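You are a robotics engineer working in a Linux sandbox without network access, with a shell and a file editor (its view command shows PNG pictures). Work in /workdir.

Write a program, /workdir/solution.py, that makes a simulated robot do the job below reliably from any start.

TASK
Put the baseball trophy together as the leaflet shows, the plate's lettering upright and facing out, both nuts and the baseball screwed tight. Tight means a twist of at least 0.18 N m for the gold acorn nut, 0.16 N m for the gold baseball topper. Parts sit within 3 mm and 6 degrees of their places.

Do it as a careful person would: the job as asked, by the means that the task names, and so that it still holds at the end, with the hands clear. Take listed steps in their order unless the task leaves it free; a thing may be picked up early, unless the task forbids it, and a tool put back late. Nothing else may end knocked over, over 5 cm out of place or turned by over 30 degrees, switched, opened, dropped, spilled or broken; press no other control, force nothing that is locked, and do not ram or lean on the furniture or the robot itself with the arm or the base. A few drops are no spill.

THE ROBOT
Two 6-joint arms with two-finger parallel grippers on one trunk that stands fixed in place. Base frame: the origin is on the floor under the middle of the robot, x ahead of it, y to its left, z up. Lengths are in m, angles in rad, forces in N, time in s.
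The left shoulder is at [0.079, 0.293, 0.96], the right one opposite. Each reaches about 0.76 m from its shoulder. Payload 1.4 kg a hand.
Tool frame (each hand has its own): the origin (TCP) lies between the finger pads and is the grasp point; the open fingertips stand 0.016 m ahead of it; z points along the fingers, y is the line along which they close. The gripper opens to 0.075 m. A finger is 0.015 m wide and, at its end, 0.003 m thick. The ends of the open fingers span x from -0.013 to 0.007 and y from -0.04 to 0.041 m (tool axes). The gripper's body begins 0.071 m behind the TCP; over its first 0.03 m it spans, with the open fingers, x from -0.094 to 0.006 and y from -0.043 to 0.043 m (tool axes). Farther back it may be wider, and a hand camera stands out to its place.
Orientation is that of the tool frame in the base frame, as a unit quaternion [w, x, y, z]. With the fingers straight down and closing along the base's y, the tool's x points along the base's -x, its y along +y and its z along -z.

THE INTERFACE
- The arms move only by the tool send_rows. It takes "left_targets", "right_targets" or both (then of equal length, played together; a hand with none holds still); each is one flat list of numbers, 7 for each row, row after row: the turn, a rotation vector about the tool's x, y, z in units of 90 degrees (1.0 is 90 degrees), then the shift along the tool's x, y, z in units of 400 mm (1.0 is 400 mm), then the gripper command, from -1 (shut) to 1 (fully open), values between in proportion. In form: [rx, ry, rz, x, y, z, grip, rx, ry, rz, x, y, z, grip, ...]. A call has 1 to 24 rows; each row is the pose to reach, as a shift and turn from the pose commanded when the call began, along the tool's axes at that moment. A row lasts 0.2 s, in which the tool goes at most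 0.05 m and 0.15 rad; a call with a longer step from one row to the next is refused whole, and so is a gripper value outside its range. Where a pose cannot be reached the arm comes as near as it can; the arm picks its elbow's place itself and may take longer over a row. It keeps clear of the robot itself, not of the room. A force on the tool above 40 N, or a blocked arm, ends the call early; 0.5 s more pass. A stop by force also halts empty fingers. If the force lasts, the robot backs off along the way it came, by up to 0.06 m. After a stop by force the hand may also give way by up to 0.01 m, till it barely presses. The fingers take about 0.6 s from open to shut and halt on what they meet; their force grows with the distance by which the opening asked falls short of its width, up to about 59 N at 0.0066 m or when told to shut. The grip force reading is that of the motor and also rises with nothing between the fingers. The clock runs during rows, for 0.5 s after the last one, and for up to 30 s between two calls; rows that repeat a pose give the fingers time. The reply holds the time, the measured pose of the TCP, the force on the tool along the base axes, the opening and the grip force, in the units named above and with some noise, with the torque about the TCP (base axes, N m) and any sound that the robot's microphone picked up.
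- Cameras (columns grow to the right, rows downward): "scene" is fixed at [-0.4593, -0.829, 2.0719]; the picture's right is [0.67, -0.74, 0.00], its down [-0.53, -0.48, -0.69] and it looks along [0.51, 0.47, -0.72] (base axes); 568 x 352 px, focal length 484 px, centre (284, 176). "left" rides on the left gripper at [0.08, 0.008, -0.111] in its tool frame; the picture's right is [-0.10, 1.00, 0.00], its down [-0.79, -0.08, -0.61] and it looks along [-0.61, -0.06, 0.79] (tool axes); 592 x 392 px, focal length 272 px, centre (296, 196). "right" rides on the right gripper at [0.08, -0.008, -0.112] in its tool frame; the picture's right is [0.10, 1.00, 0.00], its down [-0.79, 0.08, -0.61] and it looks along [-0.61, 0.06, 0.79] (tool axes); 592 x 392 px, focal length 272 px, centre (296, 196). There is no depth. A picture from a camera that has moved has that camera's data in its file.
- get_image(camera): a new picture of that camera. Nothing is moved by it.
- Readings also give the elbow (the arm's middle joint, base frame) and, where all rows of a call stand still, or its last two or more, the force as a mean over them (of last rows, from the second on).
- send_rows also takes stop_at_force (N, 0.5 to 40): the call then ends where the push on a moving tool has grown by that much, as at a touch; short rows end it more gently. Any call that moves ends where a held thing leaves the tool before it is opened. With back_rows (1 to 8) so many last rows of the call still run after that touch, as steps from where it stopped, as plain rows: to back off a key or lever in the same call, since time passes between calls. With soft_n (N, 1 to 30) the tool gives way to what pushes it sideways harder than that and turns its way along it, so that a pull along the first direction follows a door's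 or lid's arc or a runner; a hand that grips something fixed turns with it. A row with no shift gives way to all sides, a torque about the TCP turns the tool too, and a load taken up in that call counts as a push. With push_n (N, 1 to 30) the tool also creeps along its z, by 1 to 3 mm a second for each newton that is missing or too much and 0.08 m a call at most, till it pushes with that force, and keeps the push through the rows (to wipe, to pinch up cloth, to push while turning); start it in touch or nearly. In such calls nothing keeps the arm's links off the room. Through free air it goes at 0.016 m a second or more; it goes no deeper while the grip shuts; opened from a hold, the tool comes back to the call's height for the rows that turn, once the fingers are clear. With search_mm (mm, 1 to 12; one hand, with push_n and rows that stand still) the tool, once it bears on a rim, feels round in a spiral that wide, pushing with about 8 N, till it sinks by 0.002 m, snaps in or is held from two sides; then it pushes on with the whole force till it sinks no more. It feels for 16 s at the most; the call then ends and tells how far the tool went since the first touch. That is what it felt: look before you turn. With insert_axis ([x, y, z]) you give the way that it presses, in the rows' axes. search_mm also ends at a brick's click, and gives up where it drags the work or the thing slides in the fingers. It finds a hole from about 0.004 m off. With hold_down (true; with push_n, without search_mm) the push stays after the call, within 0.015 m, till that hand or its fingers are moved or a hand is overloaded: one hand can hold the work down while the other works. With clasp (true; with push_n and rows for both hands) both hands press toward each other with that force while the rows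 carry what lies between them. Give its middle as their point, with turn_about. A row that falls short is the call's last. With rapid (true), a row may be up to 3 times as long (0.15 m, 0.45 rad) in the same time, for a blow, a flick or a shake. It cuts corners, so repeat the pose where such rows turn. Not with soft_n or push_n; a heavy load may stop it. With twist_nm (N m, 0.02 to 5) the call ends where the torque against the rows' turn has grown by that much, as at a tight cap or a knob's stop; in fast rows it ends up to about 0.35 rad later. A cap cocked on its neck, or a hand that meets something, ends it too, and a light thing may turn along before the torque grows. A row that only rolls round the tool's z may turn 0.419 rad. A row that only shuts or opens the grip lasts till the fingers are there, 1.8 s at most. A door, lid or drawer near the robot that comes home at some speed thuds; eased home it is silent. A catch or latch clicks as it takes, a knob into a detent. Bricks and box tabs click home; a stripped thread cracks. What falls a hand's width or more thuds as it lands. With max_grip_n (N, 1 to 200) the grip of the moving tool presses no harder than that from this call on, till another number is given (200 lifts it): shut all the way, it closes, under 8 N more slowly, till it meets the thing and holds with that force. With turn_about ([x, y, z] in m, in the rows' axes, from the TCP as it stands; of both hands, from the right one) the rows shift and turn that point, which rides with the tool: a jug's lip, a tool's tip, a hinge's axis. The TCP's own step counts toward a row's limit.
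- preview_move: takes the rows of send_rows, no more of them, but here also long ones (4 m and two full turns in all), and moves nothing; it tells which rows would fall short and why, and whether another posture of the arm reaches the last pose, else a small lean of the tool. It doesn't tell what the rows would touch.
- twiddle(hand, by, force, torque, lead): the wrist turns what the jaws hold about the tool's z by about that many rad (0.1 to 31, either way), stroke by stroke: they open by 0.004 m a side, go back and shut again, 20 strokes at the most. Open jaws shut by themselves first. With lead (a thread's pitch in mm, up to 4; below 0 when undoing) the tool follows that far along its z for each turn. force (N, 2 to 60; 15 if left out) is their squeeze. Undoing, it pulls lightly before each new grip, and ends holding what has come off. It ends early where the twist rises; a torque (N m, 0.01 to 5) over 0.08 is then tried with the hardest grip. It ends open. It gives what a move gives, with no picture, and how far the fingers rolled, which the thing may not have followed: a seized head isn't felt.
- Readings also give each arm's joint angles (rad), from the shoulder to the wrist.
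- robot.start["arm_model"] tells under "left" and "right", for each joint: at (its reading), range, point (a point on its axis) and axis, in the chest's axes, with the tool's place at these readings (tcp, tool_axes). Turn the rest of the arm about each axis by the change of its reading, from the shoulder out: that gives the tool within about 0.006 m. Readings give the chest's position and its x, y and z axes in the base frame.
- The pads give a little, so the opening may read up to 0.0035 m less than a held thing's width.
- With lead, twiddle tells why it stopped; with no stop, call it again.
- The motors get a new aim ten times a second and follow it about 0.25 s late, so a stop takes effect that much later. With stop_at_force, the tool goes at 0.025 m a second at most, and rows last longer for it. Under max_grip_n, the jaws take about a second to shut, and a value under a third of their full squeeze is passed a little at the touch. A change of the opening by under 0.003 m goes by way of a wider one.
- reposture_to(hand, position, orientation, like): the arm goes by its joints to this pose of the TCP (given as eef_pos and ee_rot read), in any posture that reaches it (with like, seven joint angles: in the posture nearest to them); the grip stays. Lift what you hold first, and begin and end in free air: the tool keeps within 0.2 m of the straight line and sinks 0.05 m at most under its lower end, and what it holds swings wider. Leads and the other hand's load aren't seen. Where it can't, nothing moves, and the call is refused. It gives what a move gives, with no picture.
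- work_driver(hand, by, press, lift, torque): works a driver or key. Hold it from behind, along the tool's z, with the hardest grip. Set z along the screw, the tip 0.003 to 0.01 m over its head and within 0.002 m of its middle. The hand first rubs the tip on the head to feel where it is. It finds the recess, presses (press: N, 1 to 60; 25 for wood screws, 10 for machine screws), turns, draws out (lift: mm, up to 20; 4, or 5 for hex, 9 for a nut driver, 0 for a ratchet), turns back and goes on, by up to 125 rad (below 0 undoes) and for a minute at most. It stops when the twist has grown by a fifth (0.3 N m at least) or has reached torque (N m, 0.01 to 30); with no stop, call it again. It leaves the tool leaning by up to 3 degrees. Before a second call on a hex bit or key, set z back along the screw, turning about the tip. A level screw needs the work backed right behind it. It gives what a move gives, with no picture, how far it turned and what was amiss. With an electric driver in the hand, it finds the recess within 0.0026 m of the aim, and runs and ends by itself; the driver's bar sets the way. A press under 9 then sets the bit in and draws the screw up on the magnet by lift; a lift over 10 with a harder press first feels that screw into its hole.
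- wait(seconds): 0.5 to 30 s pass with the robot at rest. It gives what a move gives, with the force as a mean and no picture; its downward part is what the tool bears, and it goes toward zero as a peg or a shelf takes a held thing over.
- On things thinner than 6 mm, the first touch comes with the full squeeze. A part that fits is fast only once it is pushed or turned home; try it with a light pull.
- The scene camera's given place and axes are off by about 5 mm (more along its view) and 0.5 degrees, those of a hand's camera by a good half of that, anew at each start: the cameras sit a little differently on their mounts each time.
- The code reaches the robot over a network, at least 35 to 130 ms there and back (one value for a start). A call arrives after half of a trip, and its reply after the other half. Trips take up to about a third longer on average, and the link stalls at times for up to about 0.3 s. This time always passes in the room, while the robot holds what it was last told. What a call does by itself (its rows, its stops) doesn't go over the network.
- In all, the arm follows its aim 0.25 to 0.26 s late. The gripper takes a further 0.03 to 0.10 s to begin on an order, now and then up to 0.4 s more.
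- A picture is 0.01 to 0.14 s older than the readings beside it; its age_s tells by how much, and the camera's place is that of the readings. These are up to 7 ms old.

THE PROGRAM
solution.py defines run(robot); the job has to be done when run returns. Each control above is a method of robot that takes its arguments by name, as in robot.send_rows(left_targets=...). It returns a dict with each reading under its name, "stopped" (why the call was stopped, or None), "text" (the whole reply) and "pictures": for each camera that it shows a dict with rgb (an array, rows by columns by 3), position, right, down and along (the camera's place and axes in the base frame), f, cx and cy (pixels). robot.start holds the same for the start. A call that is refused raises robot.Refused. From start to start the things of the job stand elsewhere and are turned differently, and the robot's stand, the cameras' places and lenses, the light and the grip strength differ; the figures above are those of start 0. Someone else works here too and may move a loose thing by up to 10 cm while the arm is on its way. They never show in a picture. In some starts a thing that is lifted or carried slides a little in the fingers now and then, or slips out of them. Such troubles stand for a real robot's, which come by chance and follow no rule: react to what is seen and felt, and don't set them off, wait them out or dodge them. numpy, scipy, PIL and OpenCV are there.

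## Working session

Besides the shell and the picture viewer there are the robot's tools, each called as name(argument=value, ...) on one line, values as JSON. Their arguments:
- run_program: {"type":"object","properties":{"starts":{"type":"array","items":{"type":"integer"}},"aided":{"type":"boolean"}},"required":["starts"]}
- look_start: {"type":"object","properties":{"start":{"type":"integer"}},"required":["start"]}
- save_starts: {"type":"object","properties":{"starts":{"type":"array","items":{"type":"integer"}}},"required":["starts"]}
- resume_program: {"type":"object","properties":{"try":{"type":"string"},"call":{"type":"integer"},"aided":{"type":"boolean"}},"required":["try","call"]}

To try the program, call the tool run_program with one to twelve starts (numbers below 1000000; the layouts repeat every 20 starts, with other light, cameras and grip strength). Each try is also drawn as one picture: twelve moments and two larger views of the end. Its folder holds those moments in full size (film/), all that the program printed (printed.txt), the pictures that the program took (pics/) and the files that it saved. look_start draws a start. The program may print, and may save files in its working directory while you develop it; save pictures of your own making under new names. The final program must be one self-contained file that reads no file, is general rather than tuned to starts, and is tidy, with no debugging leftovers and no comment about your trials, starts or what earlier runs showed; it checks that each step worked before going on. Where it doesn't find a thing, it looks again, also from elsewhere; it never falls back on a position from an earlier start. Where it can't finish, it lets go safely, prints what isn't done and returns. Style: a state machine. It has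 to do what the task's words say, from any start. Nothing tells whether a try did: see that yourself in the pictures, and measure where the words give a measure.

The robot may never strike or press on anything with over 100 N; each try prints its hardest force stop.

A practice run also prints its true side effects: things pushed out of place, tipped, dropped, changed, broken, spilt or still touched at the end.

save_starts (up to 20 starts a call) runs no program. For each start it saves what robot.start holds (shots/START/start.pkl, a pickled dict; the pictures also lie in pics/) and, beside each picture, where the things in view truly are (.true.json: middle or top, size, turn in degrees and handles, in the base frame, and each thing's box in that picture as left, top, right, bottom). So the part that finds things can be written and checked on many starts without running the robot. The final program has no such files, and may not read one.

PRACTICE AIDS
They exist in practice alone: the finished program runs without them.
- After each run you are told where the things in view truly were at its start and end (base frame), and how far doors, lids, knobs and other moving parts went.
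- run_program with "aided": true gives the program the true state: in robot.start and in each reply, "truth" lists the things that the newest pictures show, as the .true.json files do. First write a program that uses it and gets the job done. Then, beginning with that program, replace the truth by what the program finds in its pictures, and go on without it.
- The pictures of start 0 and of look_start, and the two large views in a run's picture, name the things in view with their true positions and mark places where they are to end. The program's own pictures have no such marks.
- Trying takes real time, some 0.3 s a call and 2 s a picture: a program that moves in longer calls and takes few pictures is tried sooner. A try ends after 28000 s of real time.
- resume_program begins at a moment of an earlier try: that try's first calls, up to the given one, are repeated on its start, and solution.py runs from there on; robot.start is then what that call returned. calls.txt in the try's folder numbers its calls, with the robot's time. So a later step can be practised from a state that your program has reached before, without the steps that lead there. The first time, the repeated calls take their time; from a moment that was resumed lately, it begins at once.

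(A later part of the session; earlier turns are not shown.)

```bash
cd /workdir; cat src/h_grasp.py
```

```text
from g_sight import *
# ----------------------------------------------------------------- planning

# The leaflet's steps: the place of each part on the base, and the height at which it enters.
Step = namedtuple('Step', 'kind place entry')
STEPS = [Step('plate', (0, -30.3, 26), 34)] + [
    Step(kind, (x, 9.5, height), 151)
    for kind, height, xs in (('ring', 24, both(62)), ('column', 40, both(62)), ('slab', 125, [0]),
                             ('nut', 137, both(62)), ('topper', 137, [0])) for x in xs]
PLATE = STEPS[0]
HOVER, BACK_OFF = 0.006, 0.05
NEAR = 0.66  # up to this distance from a shoulder, any part can be taken

# A plan takes a thing with the tool at one pose and brings it to goal; sweep is the room that needs.
Plan = namedtuple('Plan', 'cost arm tool goal sweep', defaults=(None, []))


def wide(kind):
    """The opening with which the fingers come to a part."""
    return min(OPEN, (HOLDS[kind].width + (16 if kind == 'base' else 24)) * MM)


def seat_on(base, step, turn=0.0):
    return base @ frame(np.array(step.place) * MM) @ spin(turn)


def heights(step):
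    """How far over its place a part is let go and is lined up; a ring slides down the rest of its rod."""
    return {'ring': 0.058, **THREADS}.get(step.kind, 0), (step.entry - step.place[2]) * MM + HOVER


def strain(arm, tool):
    """What a pose costs: more near a joint's stop, full stretch or a grasp that failed, endless out of reach."""
    q = arm.solve(tool)
    if arm.chain.margin(q) < 0.05 or q[2] < 0.45:
        return np.inf
    return (0.25 * q[5] ** 2 + 2 * max(0, 0.9 - q[2]) + 2 * max(0, 0.2 - arm.chain.margin(q))
            + sum(abs(q - shunned).max() < 0.2 for shunned in arm.shunned))


def passing(plan, room, tools, opening, load=None, need=0.004):
    """The plan with the hand passing these poses, and the cost of the lack of room there."""
    sweep, least = [], 1.0
    for tool in tools:
        q = plan.arm.solve(tool)
        parts = q is not None and bodies(plan.arm, q, opening, load)
        least = min(least, room.clearance(parts, touching=True)) if parts else -1
        if least < need:
            return plan._replace(cost=np.inf)
        sweep += parts
    return plan._replace(cost=plan.cost + 40 * max(0, need + 0.015 - least), sweep=plan.sweep + sweep)


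def cheapest(options, checked=lambda plan: plan, patience=8):
    """The plan with the least cost, checking the options in their order and only as far as needed."""
    best = Plan(np.inf, None, None)
    for option in sorted(options, key=lambda plan: plan.cost):
        if option.cost >= best.cost or not patience:
            break
        option = checked(option)
        best = min(best, option, key=lambda plan: plan.cost)
        patience -= option.cost < np.inf
    return best if best.cost < np.inf else None


def vantage(world, arms, active, targets):
    """A pose high over the table from which a hand's camera has a good view of the targets."""
    things = [thing for thing in world.things if thing.parent not in arms]
    room, view, plans, targets = Room(things), copy.copy(world.view), [], CHANCE.choice(targets, 200)
    for _ in range(2000):
        arm, (yaw, slant, distance) = CHANCE.choice(arms), CHANCE.uniform((-2.2, 5 * DEG, 0.25), (2.2, 65 * DEG, 0.6))
        eye = apply(frame(CHANCE.choice(targets)) @ pointing(yaw, slant), (0, 0, -distance))
        tool = frame(eye) @ pointing(yaw, slant - 22 * DEG) @ frame(-arm.mount[:3, 3])
        reach = norm(tool[:2, 3] - arm.chain.shoulder)
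        if tool[0, 3] < 0.28 or tool[2, 3] < TOP + 0.2 or reach > 0.5 or strain(arm, tool) > 1.2:
            continue
        parts = bodies(arm, arm.solve(tool), arm.gap, arm.held)
        if room.clearance(parts) < 0.03:
            continue
        view.pose = tool @ arm.mount
        pixels, depth = view.project(targets)
        hand = [Thing(*part) for part in parts if part.kind not in ('camera', 'wrist')]
        shown = view.within(pixels, 40) & (view.cast(things + hand, pixels)[0] > depth - 0.004)
        worth = (shown * np.minimum(1, 0.3 / norm(targets - eye))).sum()
        plans.append(Plan(-worth * CHANCE.uniform(0.6, 1) * (1 + 0.2 * (arm is active)), arm, tool))
        if len(plans) == 30:
            break
    return cheapest(plans)


def grip_on(hold, yaw, tilt, skew=0, along=0):
    """Where the tool is on a part that it holds; the angles are in degrees."""
    place = frame((np.array(hold.place) + (along, 0, skew / 3.5)) * MM, rot([skew * DEG, 0, 0]))
    return place @ pointing(yaw * DEG, tilt * DEG) @ frame((-4 * MM * np.sin(tilt * DEG), 0, -hold.depth * MM))


def grasps(arms, thing, upright=False):
    """The ways within reach to hold a standing part."""
    if thing.kind in ('plate', 'base'):
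        # The palm has to pass the rods; on the base it may help to close the fingers askew.
        tilts = [sign * tilt for sign in (1, -1) for tilt in (15, 30, 34, 38, 42, 46, 50)]
        ways = (0, 180), tilts, (0, 5, 10) if thing.kind == 'base' else [0], range(-24, 25, 6)
    else:
        ways = range(0, 360, 15), [0] if upright else (0, 15, 25, 33, 40, 46, 52, 58, 64), [0], [0]
    for yaw, tilt, skew, along in itertools.product(*ways):
        tool = thing.pose() @ grip_on(HOLDS[thing.kind], yaw, tilt, skew, along)
        for arm in arms:
            cost = strain(arm, tool)
            if cost < np.inf:
                cost = (cost + strain(arm, raised(tool, BACK_OFF))) / 2
                yield Plan(cost + abs(tilt) / 30 + skew / 3 + abs(along) / 40, arm, tool)


def approached(plan, kind, room):
    return passing(plan, room, [raised(plan.tool, height) for height in (0, 0.025, BACK_OFF)], wide(kind))


def placing(arm, load, goals, span, room, need=0.004):
    """The best of the goals, each with its cost, to lower a held part to; span is the heights over it."""
    options = []
    for cost, goal in goals:
        tool = goal @ inv(load.local)
        cost += strain(arm, raised(tool, span[1] + 0.006))
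        if cost < np.inf:
            options.append(Plan(cost + strain(arm, raised(tool, span[0])), arm, tool, goal))
    return cheapest(options, lambda plan: passing(
        plan, room, [raised(plan.tool, height + 0.002) for height in span], wide(load.kind), need=need), patience=4)


def seating(arm, load, step, base, room, need=0.004):
    """The best turn in which to bring a held part to its place, the camera in front if it can be."""
    turns = np.array({'plate': [0], 'slab': [0, 180]}.get(step.kind, range(0, 360, 15))) * DEG
    goals = [seat_on(base, step, turn) for turn in turns]
    costs = [0.3 * abs(wrap(heading(inv(base) @ goal @ inv(load.local)) + np.pi / 2)) for goal in goals]
    return placing(arm, load, zip(costs, goals), heights(step), room, need)


def carrying(options, thing, room, lowering, patience=8):
    """The best of these grasps, given how to plan the lowering of the part."""
    def checked(plan):
        plan = approached(plan, thing.kind, room)
        end = plan.cost < np.inf and lowering(plan.arm, Load(thing.kind, inv(plan.tool) @ thing.pose()))
        if not end:
            return plan._replace(cost=np.inf)
        return plan._replace(cost=plan.cost + end.cost, goal=end.goal, sweep=plan.sweep + end.sweep)
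    return cheapest(options, checked, patience)


def mounting(arms, thing, step, base, room):
    """The best way to take a part from where it is straight to its place on the base."""
    return carrying(grasps(arms, thing, upright=True), thing, room,
                    lambda arm, load: seating(arm, load, step, base, room))


def moving(arms, thing, goals, room, patience=8):
    """The best way to take a part from where it is to one of these goals on the table."""
    return carrying(grasps(arms, thing), thing, room,
                    lambda arm, load: placing(arm, load, goals, (0, BACK_OFF), room), patience)


def on_grid(values, points):
    cells = np.rint((points[..., :2] - GRID[0, 0, :2]) / CELL).astype(int)
    return values[tuple(np.moveaxis(np.clip(cells, 0, np.array(values.shape) - 1), -1, 0))]


def spots(world, thing, arm, takers, sweep):
    """Free places on the table for a part, with their costs, best within the upright reach of a taker."""
    taken = Room([other for other in world.things if other is not thing], [skin_of(sweep)]).points
    taken, rim = cKDTree(taken[taken[:, 2] < TOP + 0.11, :2]), world.table()
    cells = GRID[::2, ::2].reshape(-1, 3)
    cells = cells[(on_grid(world.votes, cells) > 0) & (norm(cells[:, :2] - arm.chain.shoulder) < 0.62)]
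    cells = cells[norm(cells - thing.place()) > 0.03]
    reach = np.min([norm(cells[:, :2] - taker.chain.shoulder) for taker in takers], 0)
    costs = (8 * np.maximum(0, reach - 0.41) + 2 * (reach > 0.455) + 10 * np.maximum(0, 0.32 - cells[:, 0])
             + norm(cells - thing.place()))
    long, found = thing.kind == 'slab', []
    radius = 0.036 if long else norm(CORNERS[thing.kind][:, :2]).max()
    for turn in np.arange(0, 360, 30) * DEG:
        discs = cells[:, None] + np.linspace(-0.06, 0.06, 5)[:, None] * spin(turn)[:3, 0] * long
        gap, edge = taken.query(discs[..., :2])[0].min(1) - radius, on_grid(rim, discs).min(1) - radius
        total = costs + 20 * np.maximum(0, 0.06 - gap) + 20 * np.maximum(0, 0.05 - edge)
        total[(gap < 0.025) | (edge < 0.02)] = np.inf
        found += [(total[i], frame(cells[i]) @ spin(turn)) for i in np.argsort(total)[:30] if total[i] < np.inf]
    return found


def ferrying(world, arms, thing, takers, sweep, room):
    """The best way to move a part to a free place that is clear of sweep."""
    plans = []
    for arm in arms:
        goals = spots(world, thing, arm, takers, sweep)
        plans.append(goals and moving([arm], thing, goals, room, patience=3))
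    return cheapest(filter(None, plans))


def beyond_reach(arms, thing):
    """Tells if no hand could take a part that stood a little further away than this one."""
    outward = min((thing.place()[:2] - arm.chain.shoulder for arm in arms), key=norm)
    further = Thing(thing.kind, frame((*0.015 * outward, 0)) @ thing.pose())
    return norm(outward) > NEAR and not cheapest(
        grasps(arms, further), lambda plan: approached(plan, thing.kind, Room([])))


def courses(arm, thing):
    """Ways for the slab: out beside a far part, along an arc that sweeps the part nearer, and back."""
    outward = thing.place()[:2] - arm.chain.shoulder
    beside = 0.04 + SHAPES[thing.kind][0].corners[:, 0].max()
    for side, angle, radius in itertools.product((1, -1), np.arange(15, 41, 5) * DEG, (0.25, 0.35, 0.5)):
        pivot = frame(thing.place()) @ spin(np.arctan2(outward[1], outward[0]) - side * angle) @ frame((-radius, 0, 0))
        arc = [pivot @ spin(-side * length / radius) @ frame((radius, 0, 0)) for length in np.arange(0, 0.3, 0.02)]
        arc = arc[:2 + sum(norm(pose[:2, 3] - arm.chain.shoulder) > NEAR for pose in arc)]
        yield ([arc[0] @ frame((-back, side * beside, 0)) for back in np.linspace(0.2, 0.08, 5)]
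               + [pose @ frame((-0.055, side * beside, 0)) for pose in arc]
               + [arc[-1] @ frame((-back, side * (beside + 0.015), 0)) for back in (0.06, 0.09, 0.12)])


def raking(world, arms, thing, room):
    """The best way to rake a far part nearer with the slab; its goal is the poses that the slab goes through."""
    rim, options = world.table(), []
    for arm, tilt in itertools.product(arms, (34, 40, 46)):
        grip = grip_on(HOLDS['rake'], 0, tilt)
        for course in courses(arm, thing):
            edge = on_grid(rim, np.array([apply(pose, SHAPES['slab'][0].corners) for pose in course])).min()
            cost = max(strain(arm, pose @ grip) for pose in course) + len(course) / 10 + 40 * max(0, 0.05 - edge)
            options += [Plan(cost, arm, course[0] @ grip, course)] * int(edge > 0.01)

    def checked(plan):
        load = Load('slab', inv(plan.tool) @ plan.goal[0])
        return passing(approached(plan, 'rake', room), room, [pose @ inv(load.local) for pose in plan.goal], OPEN, load)
    return cheapest(options, checked, patience=4)


def nudging(arms, seat, side, room):
    """The best pose from which shut fingers can push the plate off one side: 1 is the back and -1 the front."""
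    corners = np.vstack([SHAPES[kind][0].corners for kind in ('left finger', 'right finger')])
    tips = np.vstack([np.linspace(a, b, 20) for a, b in itertools.combinations(corners, 2)])
    options = []
    for yaw, tilt, roll in itertools.product(range(60, 121, 15), range(30, 51, 4), (-105, -90, -75, 75, 90, 105)):
        attitude = pointing(yaw * DEG, tilt * DEG, roll * DEG)  # from the front, under the slab
        points = apply(attitude, tips)
        edge = points[:, 2].min() + 0.008  # the fingers reach this far below the plate's top
        touch = min(points[points[:, 2] < edge], key=lambda point: side * point[1])
        # Toward the end that is far from the camera, the fingers do not hide the plate.
        for arm, along in itertools.product(arms, np.array([-0.006, -0.016]) * np.sign(attitude[0, 0])):
            tool = seat @ frame((along - touch[0], side * 0.013 - touch[1], 0.038 - edge)) @ attitude
            options.append(Plan(strain(arm, tool) + tilt / 100, arm, tool))
    return cheapest(options, patience=40, checked=lambda plan: passing(
        plan, room, [plan.tool @ frame((0, 0, -back)) for back in np.linspace(0, 1.3 * BACK_OFF, 6)], 0))


def plumb(arm, place, roll=0.0):
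    """The tool pointing straight down at a place, rolled from where its wrist is straight."""
    return frame(place) @ pointing(np.arctan2(*(place[:2] - arm.chain.shoulder)[::-1]), 0, roll)


def rod_strain(arm, base, step):
    """What it costs an arm to work straight down on a step's place."""
    return strain(arm, plumb(arm, seat_on(base, step)[:3, 3] + (0, 0, heights(step)[1] + 0.068)))


def holder_grasps(world, arms, thing):
    """The grasps on the holder or on the plate with which the palm clears the rods, one for each attitude."""
    base = world.one('base')
    pose = base.pose() if thing is base else thing.pose() @ inv(seat_on(np.eye(4), PLATE))
    points = apply(inv(base.pose()), Room([one for one in world.stack(base) if one.kind != 'plate']).points)
    own, best = Room([], [apply(pose, points[points[:, 2] > 0.036])]), {}
    for plan in sorted(grasps(arms, thing), key=lambda plan: plan.cost):
        key = plan.arm, tuple(np.round(plan.tool[:3, :3].ravel(), 2))
        if key not in best and plan.cost < np.inf:
            plan = approached(plan, thing.kind, own)
            if plan.cost < np.inf:
                best[key] = plan._replace(sweep=[])
    return list(best.values())


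def path_to(start, site):
    change = between(start, site)
    return [nudged(start, change * share) for share in np.linspace(0, 1, int(norm(change[:3]) / 0.03) + 2)]


def hauling(options, base, site, room):
    """The best of these grasps to slide the base to a site."""
    def checked(plan):
        load = Load('base', inv(plan.tool) @ base.pose())
        tools = [pose @ inv(load.local) for pose in path_to(base.pose(), site)]
        cost = plan.cost + max(strain(plan.arm, tool) for tool in tools + [raised(tools[-1], 0.04)])
        return passing(plan._replace(cost=cost, goal=site), room, tools[1:], wide('base'), load, need=0.012)
    return cheapest(options, lambda plan: checked(approached(plan, 'base', room)))


def sites(world, arms, pulls, plate_grasps):
    """Places for the base from which the arms can do the rest, with their costs, the best first."""
    base, plate, rim, found = world.one('base'), world.one('plate'), world.table(), []
    others = [thing for thing in world.things if thing.parent is None and thing is not base]
    outlines = [apply(thing.pose(), SKINS[thing.kind][SKINS[thing.kind][:, 2] < 0.003]) for thing in others]
    owners, outlines = np.repeat(np.arange(len(others)), list(map(len, outlines))), np.vstack(outlines)
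    tolls = np.array([np.inf if thing.kind == 'block' else 0.6 for thing in others])
    cells = GRID[::2, ::2].reshape(-1, 3)
    for turn in np.arange(-20, 31, 10) * DEG:
        axes = spin(heading(base.pose()) + turn)
        rods = cells[:, None] + apply(axes, [np.array(step.place) * MM for step in STEPS[1:3]])
        reach = np.min([norm(rods[..., :2] - arm.chain.shoulder) for arm in arms], 0).max(1)
        edge = on_grid(rim, cells[:, None] + apply(axes, SHAPES['base'][0].corners)).min(1)
        costs = (20 * np.maximum(0, reach - 0.36) + 20 * np.maximum(0, 0.34 - rods[..., 0].min(1))
                 + 20 * np.maximum(0, 0.03 - edge) + 2 * norm(cells - base.place()) + abs(turn))
        for i in np.flatnonzero((reach < 0.41) & (edge > 0.012) & (rods[..., 0].min(1) > 0.29)):
            site = frame(cells[i]) @ axes
            swept = np.any([(abs(apply(inv(pose), outlines)[:, :2]) < (0.11, 0.057)).all(1)
                            for pose in path_to(base.pose(), site)[1:]], 0)
            found.append(Plan(costs[i] + tolls[np.unique(owners[swept])].sum(), None, None, site))

    def least(plans, move):
        return min((plan.cost + strain(plan.arm, move @ plan.tool) for plan in plans), default=np.inf)

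    def checked(plan):
        cost = plan.cost + least(pulls, plan.goal @ inv(base.pose()))
        if plate.parent is not base:
            cost += least(plate_grasps, raised(seat_on(plan.goal, PLATE), 0.02) @ inv(plate.pose()))
        return plan._replace(cost=cost)
    found = sorted(found, key=lambda plan: plan.cost)[:300]
    return sorted((plan for plan in map(checked, found) if plan.cost < np.inf), key=lambda plan: plan.cost)
```

```bash
cd /workdir; cat src/j_job.py
```

```text
from i_skills import *
# ------------------------------------------------------------------ the job

PATIENCE, STAMINA = 7, 25  # troubles and moves in one step before the job is given up
DRAGGED = 'base', 'rake'


class Job(Hands):
    """The state machine: each state is a method that returns the next one."""

    def __init__(self, robot):
        super().__init__(robot)
        self.mishaps = Trouble, robot.Refused, ValueError, cv2.error  # the last two if a picture or a plan is empty
        self.mounted, self.done, self.troubles, self.moves = {}, set(), Counter(), Counter()
        self.thing = self.plan = self.then = self.site = self.far = self.course = None
        self.state = self.survey

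    def advance(self):
        try:
            self.state = self.state()
        except self.mishaps as mishap:
            print(f'Trouble: {mishap}')
            if self.state == self.fetch:
                self.plan.arm.shun(self.plan.tool)
            self.troubles[self.step()] += 1
            self.state = self.recover if self.troubles[self.step()] < PATIENCE else self.give_up

    def step(self):
        return next((step for step in STEPS if step not in self.done), None)

    def survey(self):
        """Looks over the whole table with both hands."""
        for arm, place in itertools.product(self.arms, OUTLOOKS):
            self.travel(arm, outlook(arm, *place))
            self.watch(arm)
        return self.choose

    def search(self):
        """Looks round till nothing is missing and all is where it is thought to be."""
        if not self.look_until(lambda: not self.world.missing() and not self.world.doubts(), self.world.leads):
            for thing in set(self.world.doubts()) & set(self.world.loose()):
                self.world.forget(thing)
            lost = self.world.missing() + [thing.kind for thing in self.world.doubts()]
            raise Trouble(f'the {lost[0]} is not to be seen')
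        return self.choose

    def choose(self):
        """Decides what to do next."""
        step = self.step()
        if step is None:
            return self.straighten
        if self.world.missing() or self.world.doubts():
            return self.search
        if any(arm.held for arm in self.arms):
            # One more try with the same grasp; then the part is put down to be taken afresh.
            again, self.then = self.then == self.mount or step.kind == self.thing.kind == 'plate', self.stow
            return self.mount if again else self.stow
        base = self.world.one('base')
        if self.site is not None or not self.workable(base.pose()):
            return self.relocate
        if step in self.mounted:
            return self.confirm
        if self.world.one('slab').parent is None:
            # What is out of reach has to be raked nearer while the slab is still free.
            for thing in self.world.loose():
                if thing.kind in ROUND and step.kind in (thing.kind, 'slab') and beyond_reach(self.arms, thing):
                    with suppress(Trouble):
                        return self.gather(thing)
        takers = self.takers(base.pose(), step)
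        parts = [thing for thing in self.world.all(step.kind) if thing not in self.mounted.values()]
        parts.sort(key=lambda thing: min(norm(thing.place()[:2] - arm.chain.shoulder) for arm in takers))
        for thing in parts:
            plan = mounting(takers, thing, step, base.pose(), self.room(thing))
            if plan:
                return self.order(thing, plan, self.mount)
        if step.kind == 'plate':
            return self.arrange(parts[0], lambda room: mounting(takers, parts[0], step, base.pose(), room), self.mount)
        return self.shift(parts[0], takers, [])

    def takers(self, base, step):
        return [arm for arm in self.arms if step.kind == 'plate' or rod_strain(arm, base, step) < np.inf]

    def users(self, thing):
        """The arms that may have to mount a part."""
        base = self.world.one('base').pose() if self.site is None else self.site
        return {arm for step in STEPS if step.kind == thing.kind for arm in self.takers(base, step)} or self.arms

    def workable(self, site):
        """Tells if the steps that remain can be done with the base at this site."""
        if not all(self.takers(site, step) for step in STEPS if step not in self.done):
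            return False
        room = Room(self.world.all('block'), [skin_of([('base', site)])])
        return PLATE in self.mounted or bool(mounting(self.arms, self.world.one('plate'), PLATE, site, room))

    def relocate(self):
        """Picks a site for the base within the arms' upright reach, and clears the way there."""
        base, plate = self.world.one('base'), self.world.one('plate')
        pulls = holder_grasps(self.world, self.arms, base)
        fixed = self.room(*self.world.stack(base), *self.world.loose())
        if self.site is None or not hauling(pulls, base, self.site, fixed):
            plate_grasps = [] if PLATE in self.mounted else holder_grasps(self.world, self.arms, plate)
            options = (plan.goal for plan in sites(self.world, self.arms, pulls, plate_grasps)[:40])
            options = (site for site in options if hauling(pulls, base, site, fixed) and self.workable(site))
            self.site = next(options, None)
        if self.site is None:
            raise Trouble('there is no site for the base')
        return self.arrange(base, lambda room: hauling(pulls, base, self.site, room), self.haul)

    def gather(self, far):
        """Orders the slab to be laid ready for raking a far part."""
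        slab = self.world.one('slab')

        def planner(room):
            self.far, self.course = far, raking(self.world, self.arms, far, room)
            if not self.course:
                return None
            plan = moving(self.arms, slab, [(0, self.course.goal[0] @ spin(turn)) for turn in (0, np.pi)], room)
            return plan and plan._replace(sweep=plan.sweep + self.course.sweep)

        try:
            return self.arrange(slab, planner, self.lay_ready, pushed=[far])
        except Trouble:
            if not self.course or norm(slab.place()[:2] - self.course.arm.chain.shoulder) < 0.55:
                raise
            return self.shift(slab, [self.course.arm], [])

    def arrange(self, thing, planner, then, sweep=(), waiting=(), pushed=()):
        """Orders a move of a thing or, where other parts are in its way, first that of one of those."""
        stack = [*self.world.stack(thing), *pushed]
        loose = [other for other in self.world.loose() if other not in (*waiting, *pushed)]
        plan = planner(self.room(*stack))
        if plan:
            return self.order(thing, plan, then)
        plan = planner(self.room(*stack, *loose))
        if not plan:
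            raise Trouble(f'the {thing.kind} is out of reach')
        blocker = min((other for other in loose if other is not thing), key=lambda other: Room([other]).gap(plan.sweep))
        return self.shift(blocker, self.users(blocker), [*sweep, *plan.sweep], [*waiting, thing])

    def shift(self, thing, takers, sweep, waiting=()):
        return self.arrange(thing, lambda room: ferrying(self.world, self.arms, thing, takers, sweep, room),
                            self.ferry, sweep, waiting)

    def order(self, thing, plan, then):
        self.thing, self.plan, self.then = thing, plan, then
        thing.hold = 'rake' if then == self.rake else thing.kind
        self.moves[self.step()] += 1
        return self.fetch if self.moves[self.step()] < STAMINA else self.give_up

    def fetch(self):
        """Takes hold of the thing that is to be moved."""
        self.take(self.plan.arm, self.thing, self.plan.tool)
        if self.thing.hold not in DRAGGED:
            self.lift(self.plan.arm)
        return self.then

    def haul(self):
        """Slides the base to its site by its holder."""
        arm, path = self.plan.arm, path_to(standing(self.thing.pose()), self.site)
        way = between(path[0], self.site)[:3]
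        arm.brace(DRAG_FORCE * way / norm(way))
        self.drag(arm, [pose @ inv(path[0]) @ arm.pose(arm.goal) for pose in path[1:]])
        self.watch(arm, self.thing)
        self.site = None
        return self.choose

    def lay_ready(self):
        """Puts the slab down where its course as a rake begins, to take it again by its end."""
        arm, start = self.plan.arm, self.course.goal[0]
        self.set_down(arm, self.plan.goal)
        turn = np.pi * round(heading(inv(start) @ self.thing.pose()) / np.pi)
        tool = self.thing.pose() @ spin(turn) @ inv(start) @ self.course.tool
        return self.order(self.thing, self.course._replace(tool=tool), self.rake)

    def rake(self):
        """Slides the slab along its course, after which the far part has to be found anew."""
        course = self.course
        self.world.forget(self.far)
        self.drag(course.arm, [pose @ inv(course.goal[0]) @ course.tool for pose in course.goal[1:]])
        return self.choose

    def ferry(self):
        self.set_down(self.plan.arm, self.plan.goal)
        return self.choose

    def stow(self):
        """Puts the held part down at the best free place."""
        arm, thing = self.plan.arm, self.thing
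        goals = spots(self.world, thing, arm, self.users(thing), [])
        plan = placing(arm, thing, goals, (0, BACK_OFF), self.room(thing), need=0)
        if not plan:
            raise Trouble(f'there is no place to put the {thing.kind} down')
        self.set_down(arm, plan.goal)
        return self.choose

    def mount(self):
        """Brings the held part onto its rod or into its slot."""
        arm, step, base = self.plan.arm, self.step(), self.world.one('base')
        plan = seating(arm, self.thing, step, base.pose(), self.room(self.thing), need=0)
        if not plan:
            raise Trouble(f'the {step.kind} cannot be brought to its place as it is held')
        low, high = heights(step)
        self.travel(arm, raised(plan.tool, high + 0.006))
        self.thread(arm, step, heading(inv(base.pose()) @ plan.goal))
        self.mounted[step] = self.thing
        self.sink(arm, self.over_seat(self.thing, step)[2] - low + 0.003)
        if step.kind in THREADS:
            self.stroke(arm, np.r_[self.seat(step)[:2, 3], arm.pose(arm.goal)[2, 3]], [])
        return self.release

    def release(self):
        """Leaves the held part to settle in its place."""
        step, base = self.step(), self.world.one('base')
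        turn = np.pi * round(heading(inv(base.pose()) @ self.thing.pose()) / np.pi)
        self.touched()
        doubt = SEATED * (8 if step.kind == 'plate' else 3)
        self.let_go(self.plan.arm, raised(self.seat(step, turn), THREADS.get(step.kind, 0)), base, doubt)
        return self.confirm

    def seated(self, step, leeway=0.0):
        """Tells if the last picture shows a step's part in its place, or up to leeway over it."""
        thing = self.mounted[step]
        if step == PLATE and (self.world.doubt(thing)[2] > 0.8 * MM or lean(thing.pose()) > 4 * DEG):
            return False  # its height can be told only from a view of its face
        off = self.over_seat(thing, step)
        return self.world.sees(thing) and norm(off[:2]) < 0.0035 and -0.003 < off[2] < leeway + 0.0028

    def unseated(self, steps, leeway=0.0):
        """Looks at the parts of these steps till each has shown in its place; returns the steps left over."""
        left = list(steps)

        def all_seen():
            left[:] = [step for step in left if not self.seated(step, leeway)]
            return not left

        self.look_until(all_seen, lambda: Room([self.mounted[left[0]]]).points)
        return left

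    def confirm(self):
        """Checks that the part last put on sits in its place; if not, it has to be found and put on again."""
        step = self.step()
        if self.unseated([step], THREADS.get(step.kind, 0)):
            thing = self.mounted.pop(step)
            if step.kind != 'plate':
                self.world.forget(thing)
            raise Trouble(f'the {step.kind} is not in its place')
        if step.kind in THREADS:
            return self.tighten
        self.done.add(step)
        return self.choose

    def tighten(self):
        """Screws the part last put on tight."""
        step, base = self.step(), self.world.one('base').pose()
        self.screw(min(self.arms, key=lambda arm: rod_strain(arm, base, step)), self.mounted[step], step)
        if self.unseated([step]):
            raise Trouble(f'the {step.kind} is tight before it is down')
        self.done.add(step)
        return self.choose

    def recover(self):
        """Gets the hand clear after a trouble, with its part if that is still in the fingers."""
        arm, thing, step = self.active, self.active.held, self.step()
        self.touched(3)
        if not thing:
            arm.grip(max(arm.opening, min(OPEN, arm.gap + 0.02)))
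        elif thing.hold in DRAGGED:
            self.let_go(arm, standing(thing.pose()), None, STANDING)
        elif self.mounted.get(step) is thing or (not arm.feels(thing) and self.at_entry(thing, step)):
            self.mounted[step] = thing
            return self.release
        elif not arm.feels(thing):
            self.world.forget(thing)
            arm.held = None
            arm.grip(wide(thing.kind))
        if self.room(arm.held).clearance(bodies(arm, arm.q, arm.gap, arm.held)) < 0.015:
            self.rise(arm, 0.04)
        return self.search

    def at_entry(self, thing, step):
        off = self.over_seat(thing, step)
        return thing.kind == step.kind and norm(off[:2]) < 0.005 and off[2] < heights(step)[1] + 0.02

    def straighten(self):
        """Pushes the plate upright if it has tipped in its slot, as the screwing may make it do."""
        plate = self.mounted[PLATE]
        if not self.look_until(lambda: self.world.slant(self.seat(PLATE)) is not None, lambda: Room([plate]).points):
            raise Trouble('the plate is not to be seen')
        seat = self.seat(PLATE)
        slant = self.world.slant(seat)
        if abs(slant) < 2.2 * MM:
            return self.inspect
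        self.moves[None] += 1
        plan = nudging(self.arms, seat, np.sign(slant), self.room(plate))
        if not plan or self.moves[None] > PATIENCE:
            raise Trouble('the plate cannot be set upright')
        self.nudge(plan.arm, plan.tool, np.sign(slant))
        return self.straighten

    def inspect(self):
        """Looks the trophy over and takes the hands away."""
        unseen = ', '.join(step.kind for step in self.unseated(STEPS))
        self.park(self.active)
        print(f'Not seen in its place: {unseen}' if unseen else 'The trophy is together.')

    def give_up(self):
        """Lets go safely, takes the hands away and tells what is not done."""
        with suppress(*self.mishaps):
            if self.recover() == self.release:
                self.release()
            elif any(arm.held for arm in self.arms):
                self.stow()
        for arm in sorted(self.arms, key=lambda arm: arm is not self.active):
            with suppress(*self.mishaps):
                if arm.held:
                    self.sink(arm, apply(arm.held.pose(), CORNERS[arm.held.kind])[:, 2].min() - TOP)
            with suppress(*self.mishaps):
                if arm.held:
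                    self.let_go(arm, arm.held.pose(), None, STANDING)
                self.park(arm)
        print('Not done: ' + (', '.join(step.kind for step in STEPS if step not in self.done) or 'the last look'))


def run(robot):
    job = Job(robot)
    while job.state:
        job.advance()
```

```bash
cd /workdir; cat src/i_skills.py; cat tmp/t57.py; cat tmp/full.sh; cat tmp/sum.sh; cat tmp/ld.py
```

```text
from h_grasp import *
# ------------------------------------------------------------------- skills

# Places to look from and to wait at, for the left hand: x, y, z, yaw, tilt.
OUTLOOKS = [(0.30, 0.14, 1.03, -0.25, 0.45), (0.36, 0.22, 0.98, -0.1, 0.7), (0.29, 0.2, 1.0, -0.3, 0.05),
            (0.28, 0.36, 0.99, 0.2, 0.05), (0.33, 0.42, 1.0, 0.35, 0.6)]
PARKED = (0.26, 0.52, 1.0, 0.8, 0.15)
DRAG_FORCE = 7
STROKE = 2.05, -1.68  # the hand's roll at the start and the end of a stroke; what is left is for the last pull
SNUG, TIGHT = 0.08, 0.33  # N m beyond the wrist's friction; tight is well over what is asked, yet turns no trophy


def outlook(arm, x, y, z, yaw, tilt):
    side = np.sign(arm.chain.shoulder[1])
    return frame((x, side * y, z)) @ pointing(side * yaw, tilt)


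def roll_of(arm, place):
    return wrap(heading(arm.pose(arm.goal)) - heading(plumb(arm, place)))


def standing(pose):
    return frame((*pose[:2, 3], TOP)) @ spin(heading(pose))


class Hands:
    """The moves that the job is made of, each guided and checked by sight."""

    def __init__(self, robot):
        self.arms = [Arm(robot, side) for side in ('right', 'left')]
        self.world = Sight(self.arms)
        self.active = self.arms[0]

    def room(self, *without):
        return Room([thing for thing in self.world.things if thing not in without])

    def travel(self, arm, pose):
        """Brings a hand to a pose on a free way, the other arm first out of its way."""
        for other in self.arms:
            if other is not arm:
                self.park(other)
        self.glide(arm, pose)

    def park(self, arm):
        if not arm.parked:
            self.glide(arm, outlook(arm, *PARKED))
            arm.parked = True

    def glide(self, arm, pose):
        if arm is not self.active:
            arm.resume()  # a stop of either arm resets the commands of both
        self.active, arm.parked = arm, False
        arm.bear()
        arm.follow(self.room(arm.held).route(arm, arm.angles(pose)))

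    def watch(self, arm, *things):
        """Takes a picture in which these things have to show."""
        if arm.held:
            self.world.jostle(arm.held, 0.1 * MM, 0.2 * DEG, sag=3 * MM)
        self.world.look(arm)
        for thing in things:
            if not self.world.sees(thing):
                thing.doubted = True
                raise Trouble(f'the {thing.kind} is not where it should be')

    def look_until(self, satisfied, targets):
        """Looks from where the hand is, then at the targets from one side after another; tells if that sufficed."""
        self.watch(self.active)
        for _ in range(10):
            if satisfied():
                return True
            plan = vantage(self.world, self.arms, self.active, targets())
            if plan:
                self.travel(plan.arm, plan.tool)
                self.watch(plan.arm)
        return satisfied()

    def touched(self, much=1):
        """Allows for the base having been pushed a little."""
        for base in self.world.all('base'):
            self.world.loosen(base.slot, much * PUT_DOWN * [0.3, 0.3, 0, 0, 0, 0.2])

    def take(self, arm, thing, tool):
        """Closes the fingers on a part, following it by sight."""
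        relative = inv(thing.pose()) @ tool
        arm.opening = wide(thing.hold)
        self.travel(arm, raised(tool, BACK_OFF))
        self.watch(arm, thing)
        if norm(between(tool, thing.pose() @ relative)[:3]) > 0.008:
            raise Trouble(f'the {thing.kind} has moved')
        arm.line(raised(thing.pose() @ relative, 0.014))
        self.watch(arm, thing)
        arm.settle(raised(thing.pose() @ relative, 0.01), 0.0012)
        arm.line(thing.pose() @ relative, 0.006)
        arm.creep((thing.pose() @ relative)[:3, 3], 0.0035, 2)
        arm.grip(0)
        if not arm.feels(thing):
            raise Trouble(f'the fingers missed the {thing.kind}')
        if thing.kind == 'plate':
            # Held, it shows only edge-on, so where it is between the fingers is seen by what it stands in.
            self.world.loosen(thing.parent.slot, PUT_DOWN * [1, 1, 0, 0, 0, 0.5])
            self.watch(arm)
        pose, tool = thing.pose(), arm.pose()
        off = apply(inv(tool) @ pose, np.array(HOLDS[thing.hold].place) * MM)[1]
        self.world.put(thing, frame(-off * tool[:3, 1]) @ pose, arm, np.zeros(6))
        self.world.jostle(thing, 0.5 * MM, 0.4 * DEG)
        arm.held = thing

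    def drag(self, arm, tools):
        """Slides the held thing over the table, the tool passing through these poses, and lets it go."""
        thing = arm.held
        for tool in tools:
            arm.line(tool, 0.006)
            arm.trim = np.clip(arm.trim + 0.5 * arm.error(), -0.2, 0.2)
            if thing.kind == 'base':
                self.world.jostle(thing, 1 * MM, 2 * DEG)
                self.world.look(arm)
        arm.relax()
        self.let_go(arm, standing(thing.pose()), None, PUT_DOWN)

    def lift(self, arm):
        """Raises the part that the fingers have closed on and sees how it sits in them."""
        arm.bear()
        arm.line(raised(arm.pose(arm.goal), 0.035), 0.008)
        self.watch(arm, arm.held)

    def let_go(self, arm, pose, parent, doubt):
        """Opens the fingers and lifts them clear of the part, which then is at pose."""
        thing, arm.held = arm.held, None
        self.world.put(thing, pose, parent, doubt)
        arm.grip(wide(thing.hold))
        self.rise(arm, 0.04)

    def rise(self, arm, height):
        """Lifts the hand straight up, by as much of this height as it can."""
        arm.bear()
        poses = [raised(arm.pose(), part) for part in np.linspace(height, 0, 8, endpoint=False)]
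        arm.line(next((pose for pose in poses if arm.chain.margin(arm.solve(pose)) > 0.03), poses[-1]))

    def set_down(self, arm, pose):
        """Stands the held part on the table."""
        thing = arm.held
        self.travel(arm, raised(pose, 0.03) @ inv(thing.local))
        self.watch(arm, thing)
        arm.line(raised(pose, 0.01) @ inv(thing.local))
        arm.trim = 0.6 * (arm.trim + arm.error())
        arm.line(raised(pose, -0.003) @ inv(thing.local), 0.004)
        self.let_go(arm, standing(thing.pose()), None, PUT_DOWN)
        self.watch(arm, thing)

    def nudge(self, arm, start, side):
        """Brings the shut fingertips to a pose on one side of the plate, and pushes it by sight till it is upright."""
        base, clear = self.world.one('base'), frame((0, 0, -1.3 * BACK_OFF))
        start = inv(base.pose()) @ start
        arm.grip(0)
        self.travel(arm, base.pose() @ start @ clear)
        for back in (0.03, 0.014, 0):
            self.watch(arm, base)
            pose = base.pose() @ start @ frame((0, 0, -back))
            arm.line(pose, 0.006)
            arm.creep(pose[:3, 3], 0.002, 3)
        for count in range(16):
            self.watch(arm)
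            slant = self.world.slant(self.seat(PLATE))
            if count > 7 if slant is None else side * slant < 1.2 * MM:
                break
            arm.line(frame(-side * 1.5 * MM * base.pose()[:3, 1]) @ arm.pose(arm.goal))
        if side > 0:
            arm.line(raised(arm.pose(arm.goal), 0.01), 0.004)
        arm.line(pose @ clear, 0.006)
        self.touched()

    def sink(self, arm, depth):
        arm.line(raised(arm.pose(arm.goal), -depth), 0.004 if depth < 0.02 else 0.008)

    def seat(self, step, turn=0.0):
        """Where a part belongs; the topper's stud is on the slab, which has some play on its rods."""
        pose = seat_on(self.world.one('base').pose(), step, turn)
        if step.kind == 'topper':
            pose[:2, 3] = self.world.one('slab').place()[:2]
        return pose

    def over_seat(self, thing, step):
        """The way from a step's place to a part."""
        return thing.place() - self.seat(step)[:3, 3]

    def align(self, arm, step, turn, offset):
        """Brings the held part right over its place, looking until it is."""
        base, thing = self.world.one('base'), arm.held
        for attempt in range(6):
            self.watch(arm, base, thing)
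            over = frame((*offset, heights(step)[1])) @ self.seat(step, turn)
            miss = between(thing.pose(), over)
            if norm(miss[:2]) > 0.02:
                raise Trouble('the base has moved')
            if attempt and norm(miss[:2]) < 0.0009 and abs(miss[2]) < 0.002 and norm(miss[3:]) < 0.7 * DEG:
                break
            arm.settle(over @ inv(thing.local), 0.0008)

    def thread(self, arm, step, turn):
        """Gets the held part started on its rod or in its slot.

        Where it meets the rim, the next try is a little aside and allows for the drift on the way down.
        """
        thing, entry, drift = arm.held, heights(step)[1] - HOVER, np.zeros(2)
        for attempt in range(10):
            aside = 0.5 * MM * np.sqrt(max(0, attempt - 1)) * spin(2.4 * attempt)[:2, 0]
            self.align(arm, step, turn, aside - drift)
            over, start = arm.pose(arm.goal), self.over_seat(thing, step)
            self.sink(arm, start[2] - entry + 0.008)
            self.world.jostle(thing, 0.4 * MM, 0.8 * DEG)
            self.watch(arm, thing)
            off = self.over_seat(thing, step)
            if off[2] < entry - 0.004 and norm(off[:2]) < 0.005 and lean(thing.pose()) < 4 * DEG:
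                return
            drift += (np.clip((off - start)[:2], -0.003, 0.003) - drift) / (attempt + 2)
            arm.line(over)
            self.touched()
        raise Trouble(f'the {step.kind} does not go on')

    def swing(self, arm, place, roll, pace=0.1, **options):
        """Rolls the hand, pointing down at a place, to an angle; returns the torque against tightening."""
        start = roll_of(arm, place)
        rolls = np.linspace(start, roll, int(abs(roll - start) / pace) + 2)[1:]
        return arm.follow([arm.angles(plumb(arm, place, one)) for one in rolls], **options)[arm.side + '_moment'][2]

    def stroke(self, arm, place, torques):
        """Turns what the fingers hold, by small steps while it resists; tells if it came tight.

        torques holds what was felt since it began to resist, from stroke to stroke.
        """
        while True:
            roll = roll_of(arm, place)
            if len(torques) > 4 and np.mean(torques[-4:]) < SNUG:
                torques.clear()
            if torques and arm.chain.margin(arm.solve(plumb(arm, place, roll - 0.04))) > 0.025:
                torques.append(self.swing(arm, place, roll - 0.04) - np.median(arm.idle))
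                if np.mean(torques[-2:]) > TIGHT:
                    return True
            elif roll < STROKE[1] + 0.05:
                return False
            else:
                try:
                    arm.idle.append(self.swing(arm, place, STROKE[1], twist_nm=0.2))
                    torques += [0] * int(arm.idle[-1] - np.median(arm.idle) > SNUG)
                except Resisted:
                    torques.append(0)

    def screw(self, arm, thing, step):
        """Turns a part that sits on its thread down till it is tight."""
        hold, torques = HOLDS[thing.kind], [0] * int(self.over_seat(thing, step)[2] < 1.5 * MM)

        def place():
            rest = np.clip(self.over_seat(thing, step)[2], 0, THREADS[thing.kind])
            return self.seat(step)[:3, 3] + (0, 0, rest + (hold.place[2] + hold.depth - 1) * MM)

        arm.opening = wide(thing.kind)
        self.travel(arm, raised(plumb(arm, place(), STROKE[0]), 0.04))
        self.watch(arm, thing)
        arm.line(plumb(arm, place(), STROKE[0]), 0.006)
        for _ in range(16):
            self.watch(arm, thing)
            arm.grip(0)
            if not arm.feels(thing):
                raise Trouble(f'the fingers missed the {thing.kind}')
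            tight = self.stroke(arm, place(), torques)
            if torques:
                arm.relax()
            arm.grip(wide(thing.kind))
            self.touched()
            self.world.swivel(thing.parent, thing.place(), 2 * DEG)
            self.world.loosen(thing.slot, SEATED * [0, 0, 1, 0, 0, 0])
            if tight:
                return self.rise(arm, 0.04)
            thing.change(np.array([0, 0, (STROKE[1] - STROKE[0]) / (2 * np.pi) * MM, 0, 0, 0]))
            self.swing(arm, place(), STROKE[0], pace=0.13)
        raise Trouble(f'the {thing.kind} does not get tight')
# margins of the upright reach for the trophy of a run, moved to a given place
from ld import *
J=load('048_start62',400); b=J.world.one('base')
print(np.round(b.place(),3),heading(b.pose())/DEG,[a.chain.shoulder for a in J.arms])
for x in np.arange(0.33,0.40,0.01):
    site=frame((x,0.0,TOP))@spin(-np.pi/2)
    print('%.2f'%x,[[round(rod_strain(a,site,s),2) for a in J.arms] for s in STEPS[1:3]+STEPS[3:4]+STEPS[5:]])
#!/bin/bash
cat > /workdir/solution.py <<F
import sys; sys.path.insert(0,'/workdir/dev')
from tracing import *
def body(bot):
    drive(bot,Job(bot))
run=wrap_run(body)
F
#!/bin/bash
# sum.sh RUNPREFIX : the states and troubles of each try, in short
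for r in /workdir/runs/$1*; do
  echo -n "$(basename $r): "
  awk '/^== /{ if($3=="fetch"){ printf "%s%s%s ", ($(NF-2)=="mount"||$(NF-3)=="mount"?toupper(substr($4,1,2)):substr($4,1,2)), substr($5,1,1), "" } else if($3=="search"||$3=="stow"||$3=="give_up"){printf "<%s@%s> ", $3,$2}; n=$2 } /^Trouble/{printf "\n    !!%s:%s\n    ", n, substr($0,9)} /^Not |^Traceback|Error/{print}' $r/trace.txt; echo
done
import sys,os,glob; sys.path.insert(0,'/workdir/dev')
from tracing import *
def full(prefix): return os.path.basename(min(glob.glob('/workdir/runs/%s*'%prefix),key=len))
def load(prefix,n=None):
    run=full(prefix)
    if n is None: n=max(int(f.split('_')[-1][:-4]) for f in glob.glob('/workdir/runs/%s/ck_*.pkl'%run))
    bot=Play(run); return restore(bot,run,n)
def states(prefix,lo=0,hi=10**9):
    """Yields (bot, job) at each checkpoint of a run, the bot set to replay from there."""
    run=full(prefix)
    ns=sorted(int(f.split('_')[-1][:-4]) for f in glob.glob('/workdir/runs/%s/ck_*.pkl'%run)); bot=Play(run)
    for n,nxt in zip(ns,ns[1:]+[10**9]):
        if nxt>lo and n<=hi:
            job=restore(bot,run,n); bot.n0=ns[0]; bot.k=n-ns[0]; bot.stop=min(nxt,hi); yield bot,job
def replay(bot,job):
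    import contextlib
    with contextlib.redirect_stdout(open(os.devnull,'w')):
        try:
            while job.state: job.advance()
        except (End,Trouble) as e: return e
def centre(T):
    p=apply(T.pose(),CORNERS[T.kind]); return (p.min(0)+p.max(0))/2
def report(prefix,n=None):
    job=load(prefix,n); run=full(prefix); bot=Play(run); seen={}
    first=min(int(f.split('_')[-1][:-4]) for f in glob.glob('/workdir/runs/%s/ck_*.pkl'%run))
    for T in job.world.things:
        print(T.kind,np.round(centre(T),3),'yaw %.0f lean %.0f'%(heading(T.pose())/DEG,lean(T.pose())/DEG),getattr(T.parent,'kind',getattr(T.parent,'side','')),'doubted'*bool(T.doubted))
    return job
class NoBot:
    n0=0
    class Refused(Exception): pass
def load(prefix,n=None):
    run=full(prefix); ns=[int(f.split('_')[-1][:-4]) for f in glob.glob('/workdir/runs/%s/ck_*.pkl'%run)]
    return restore(NoBot(),run,max(k for k in ns if n is None or k<=n))
```

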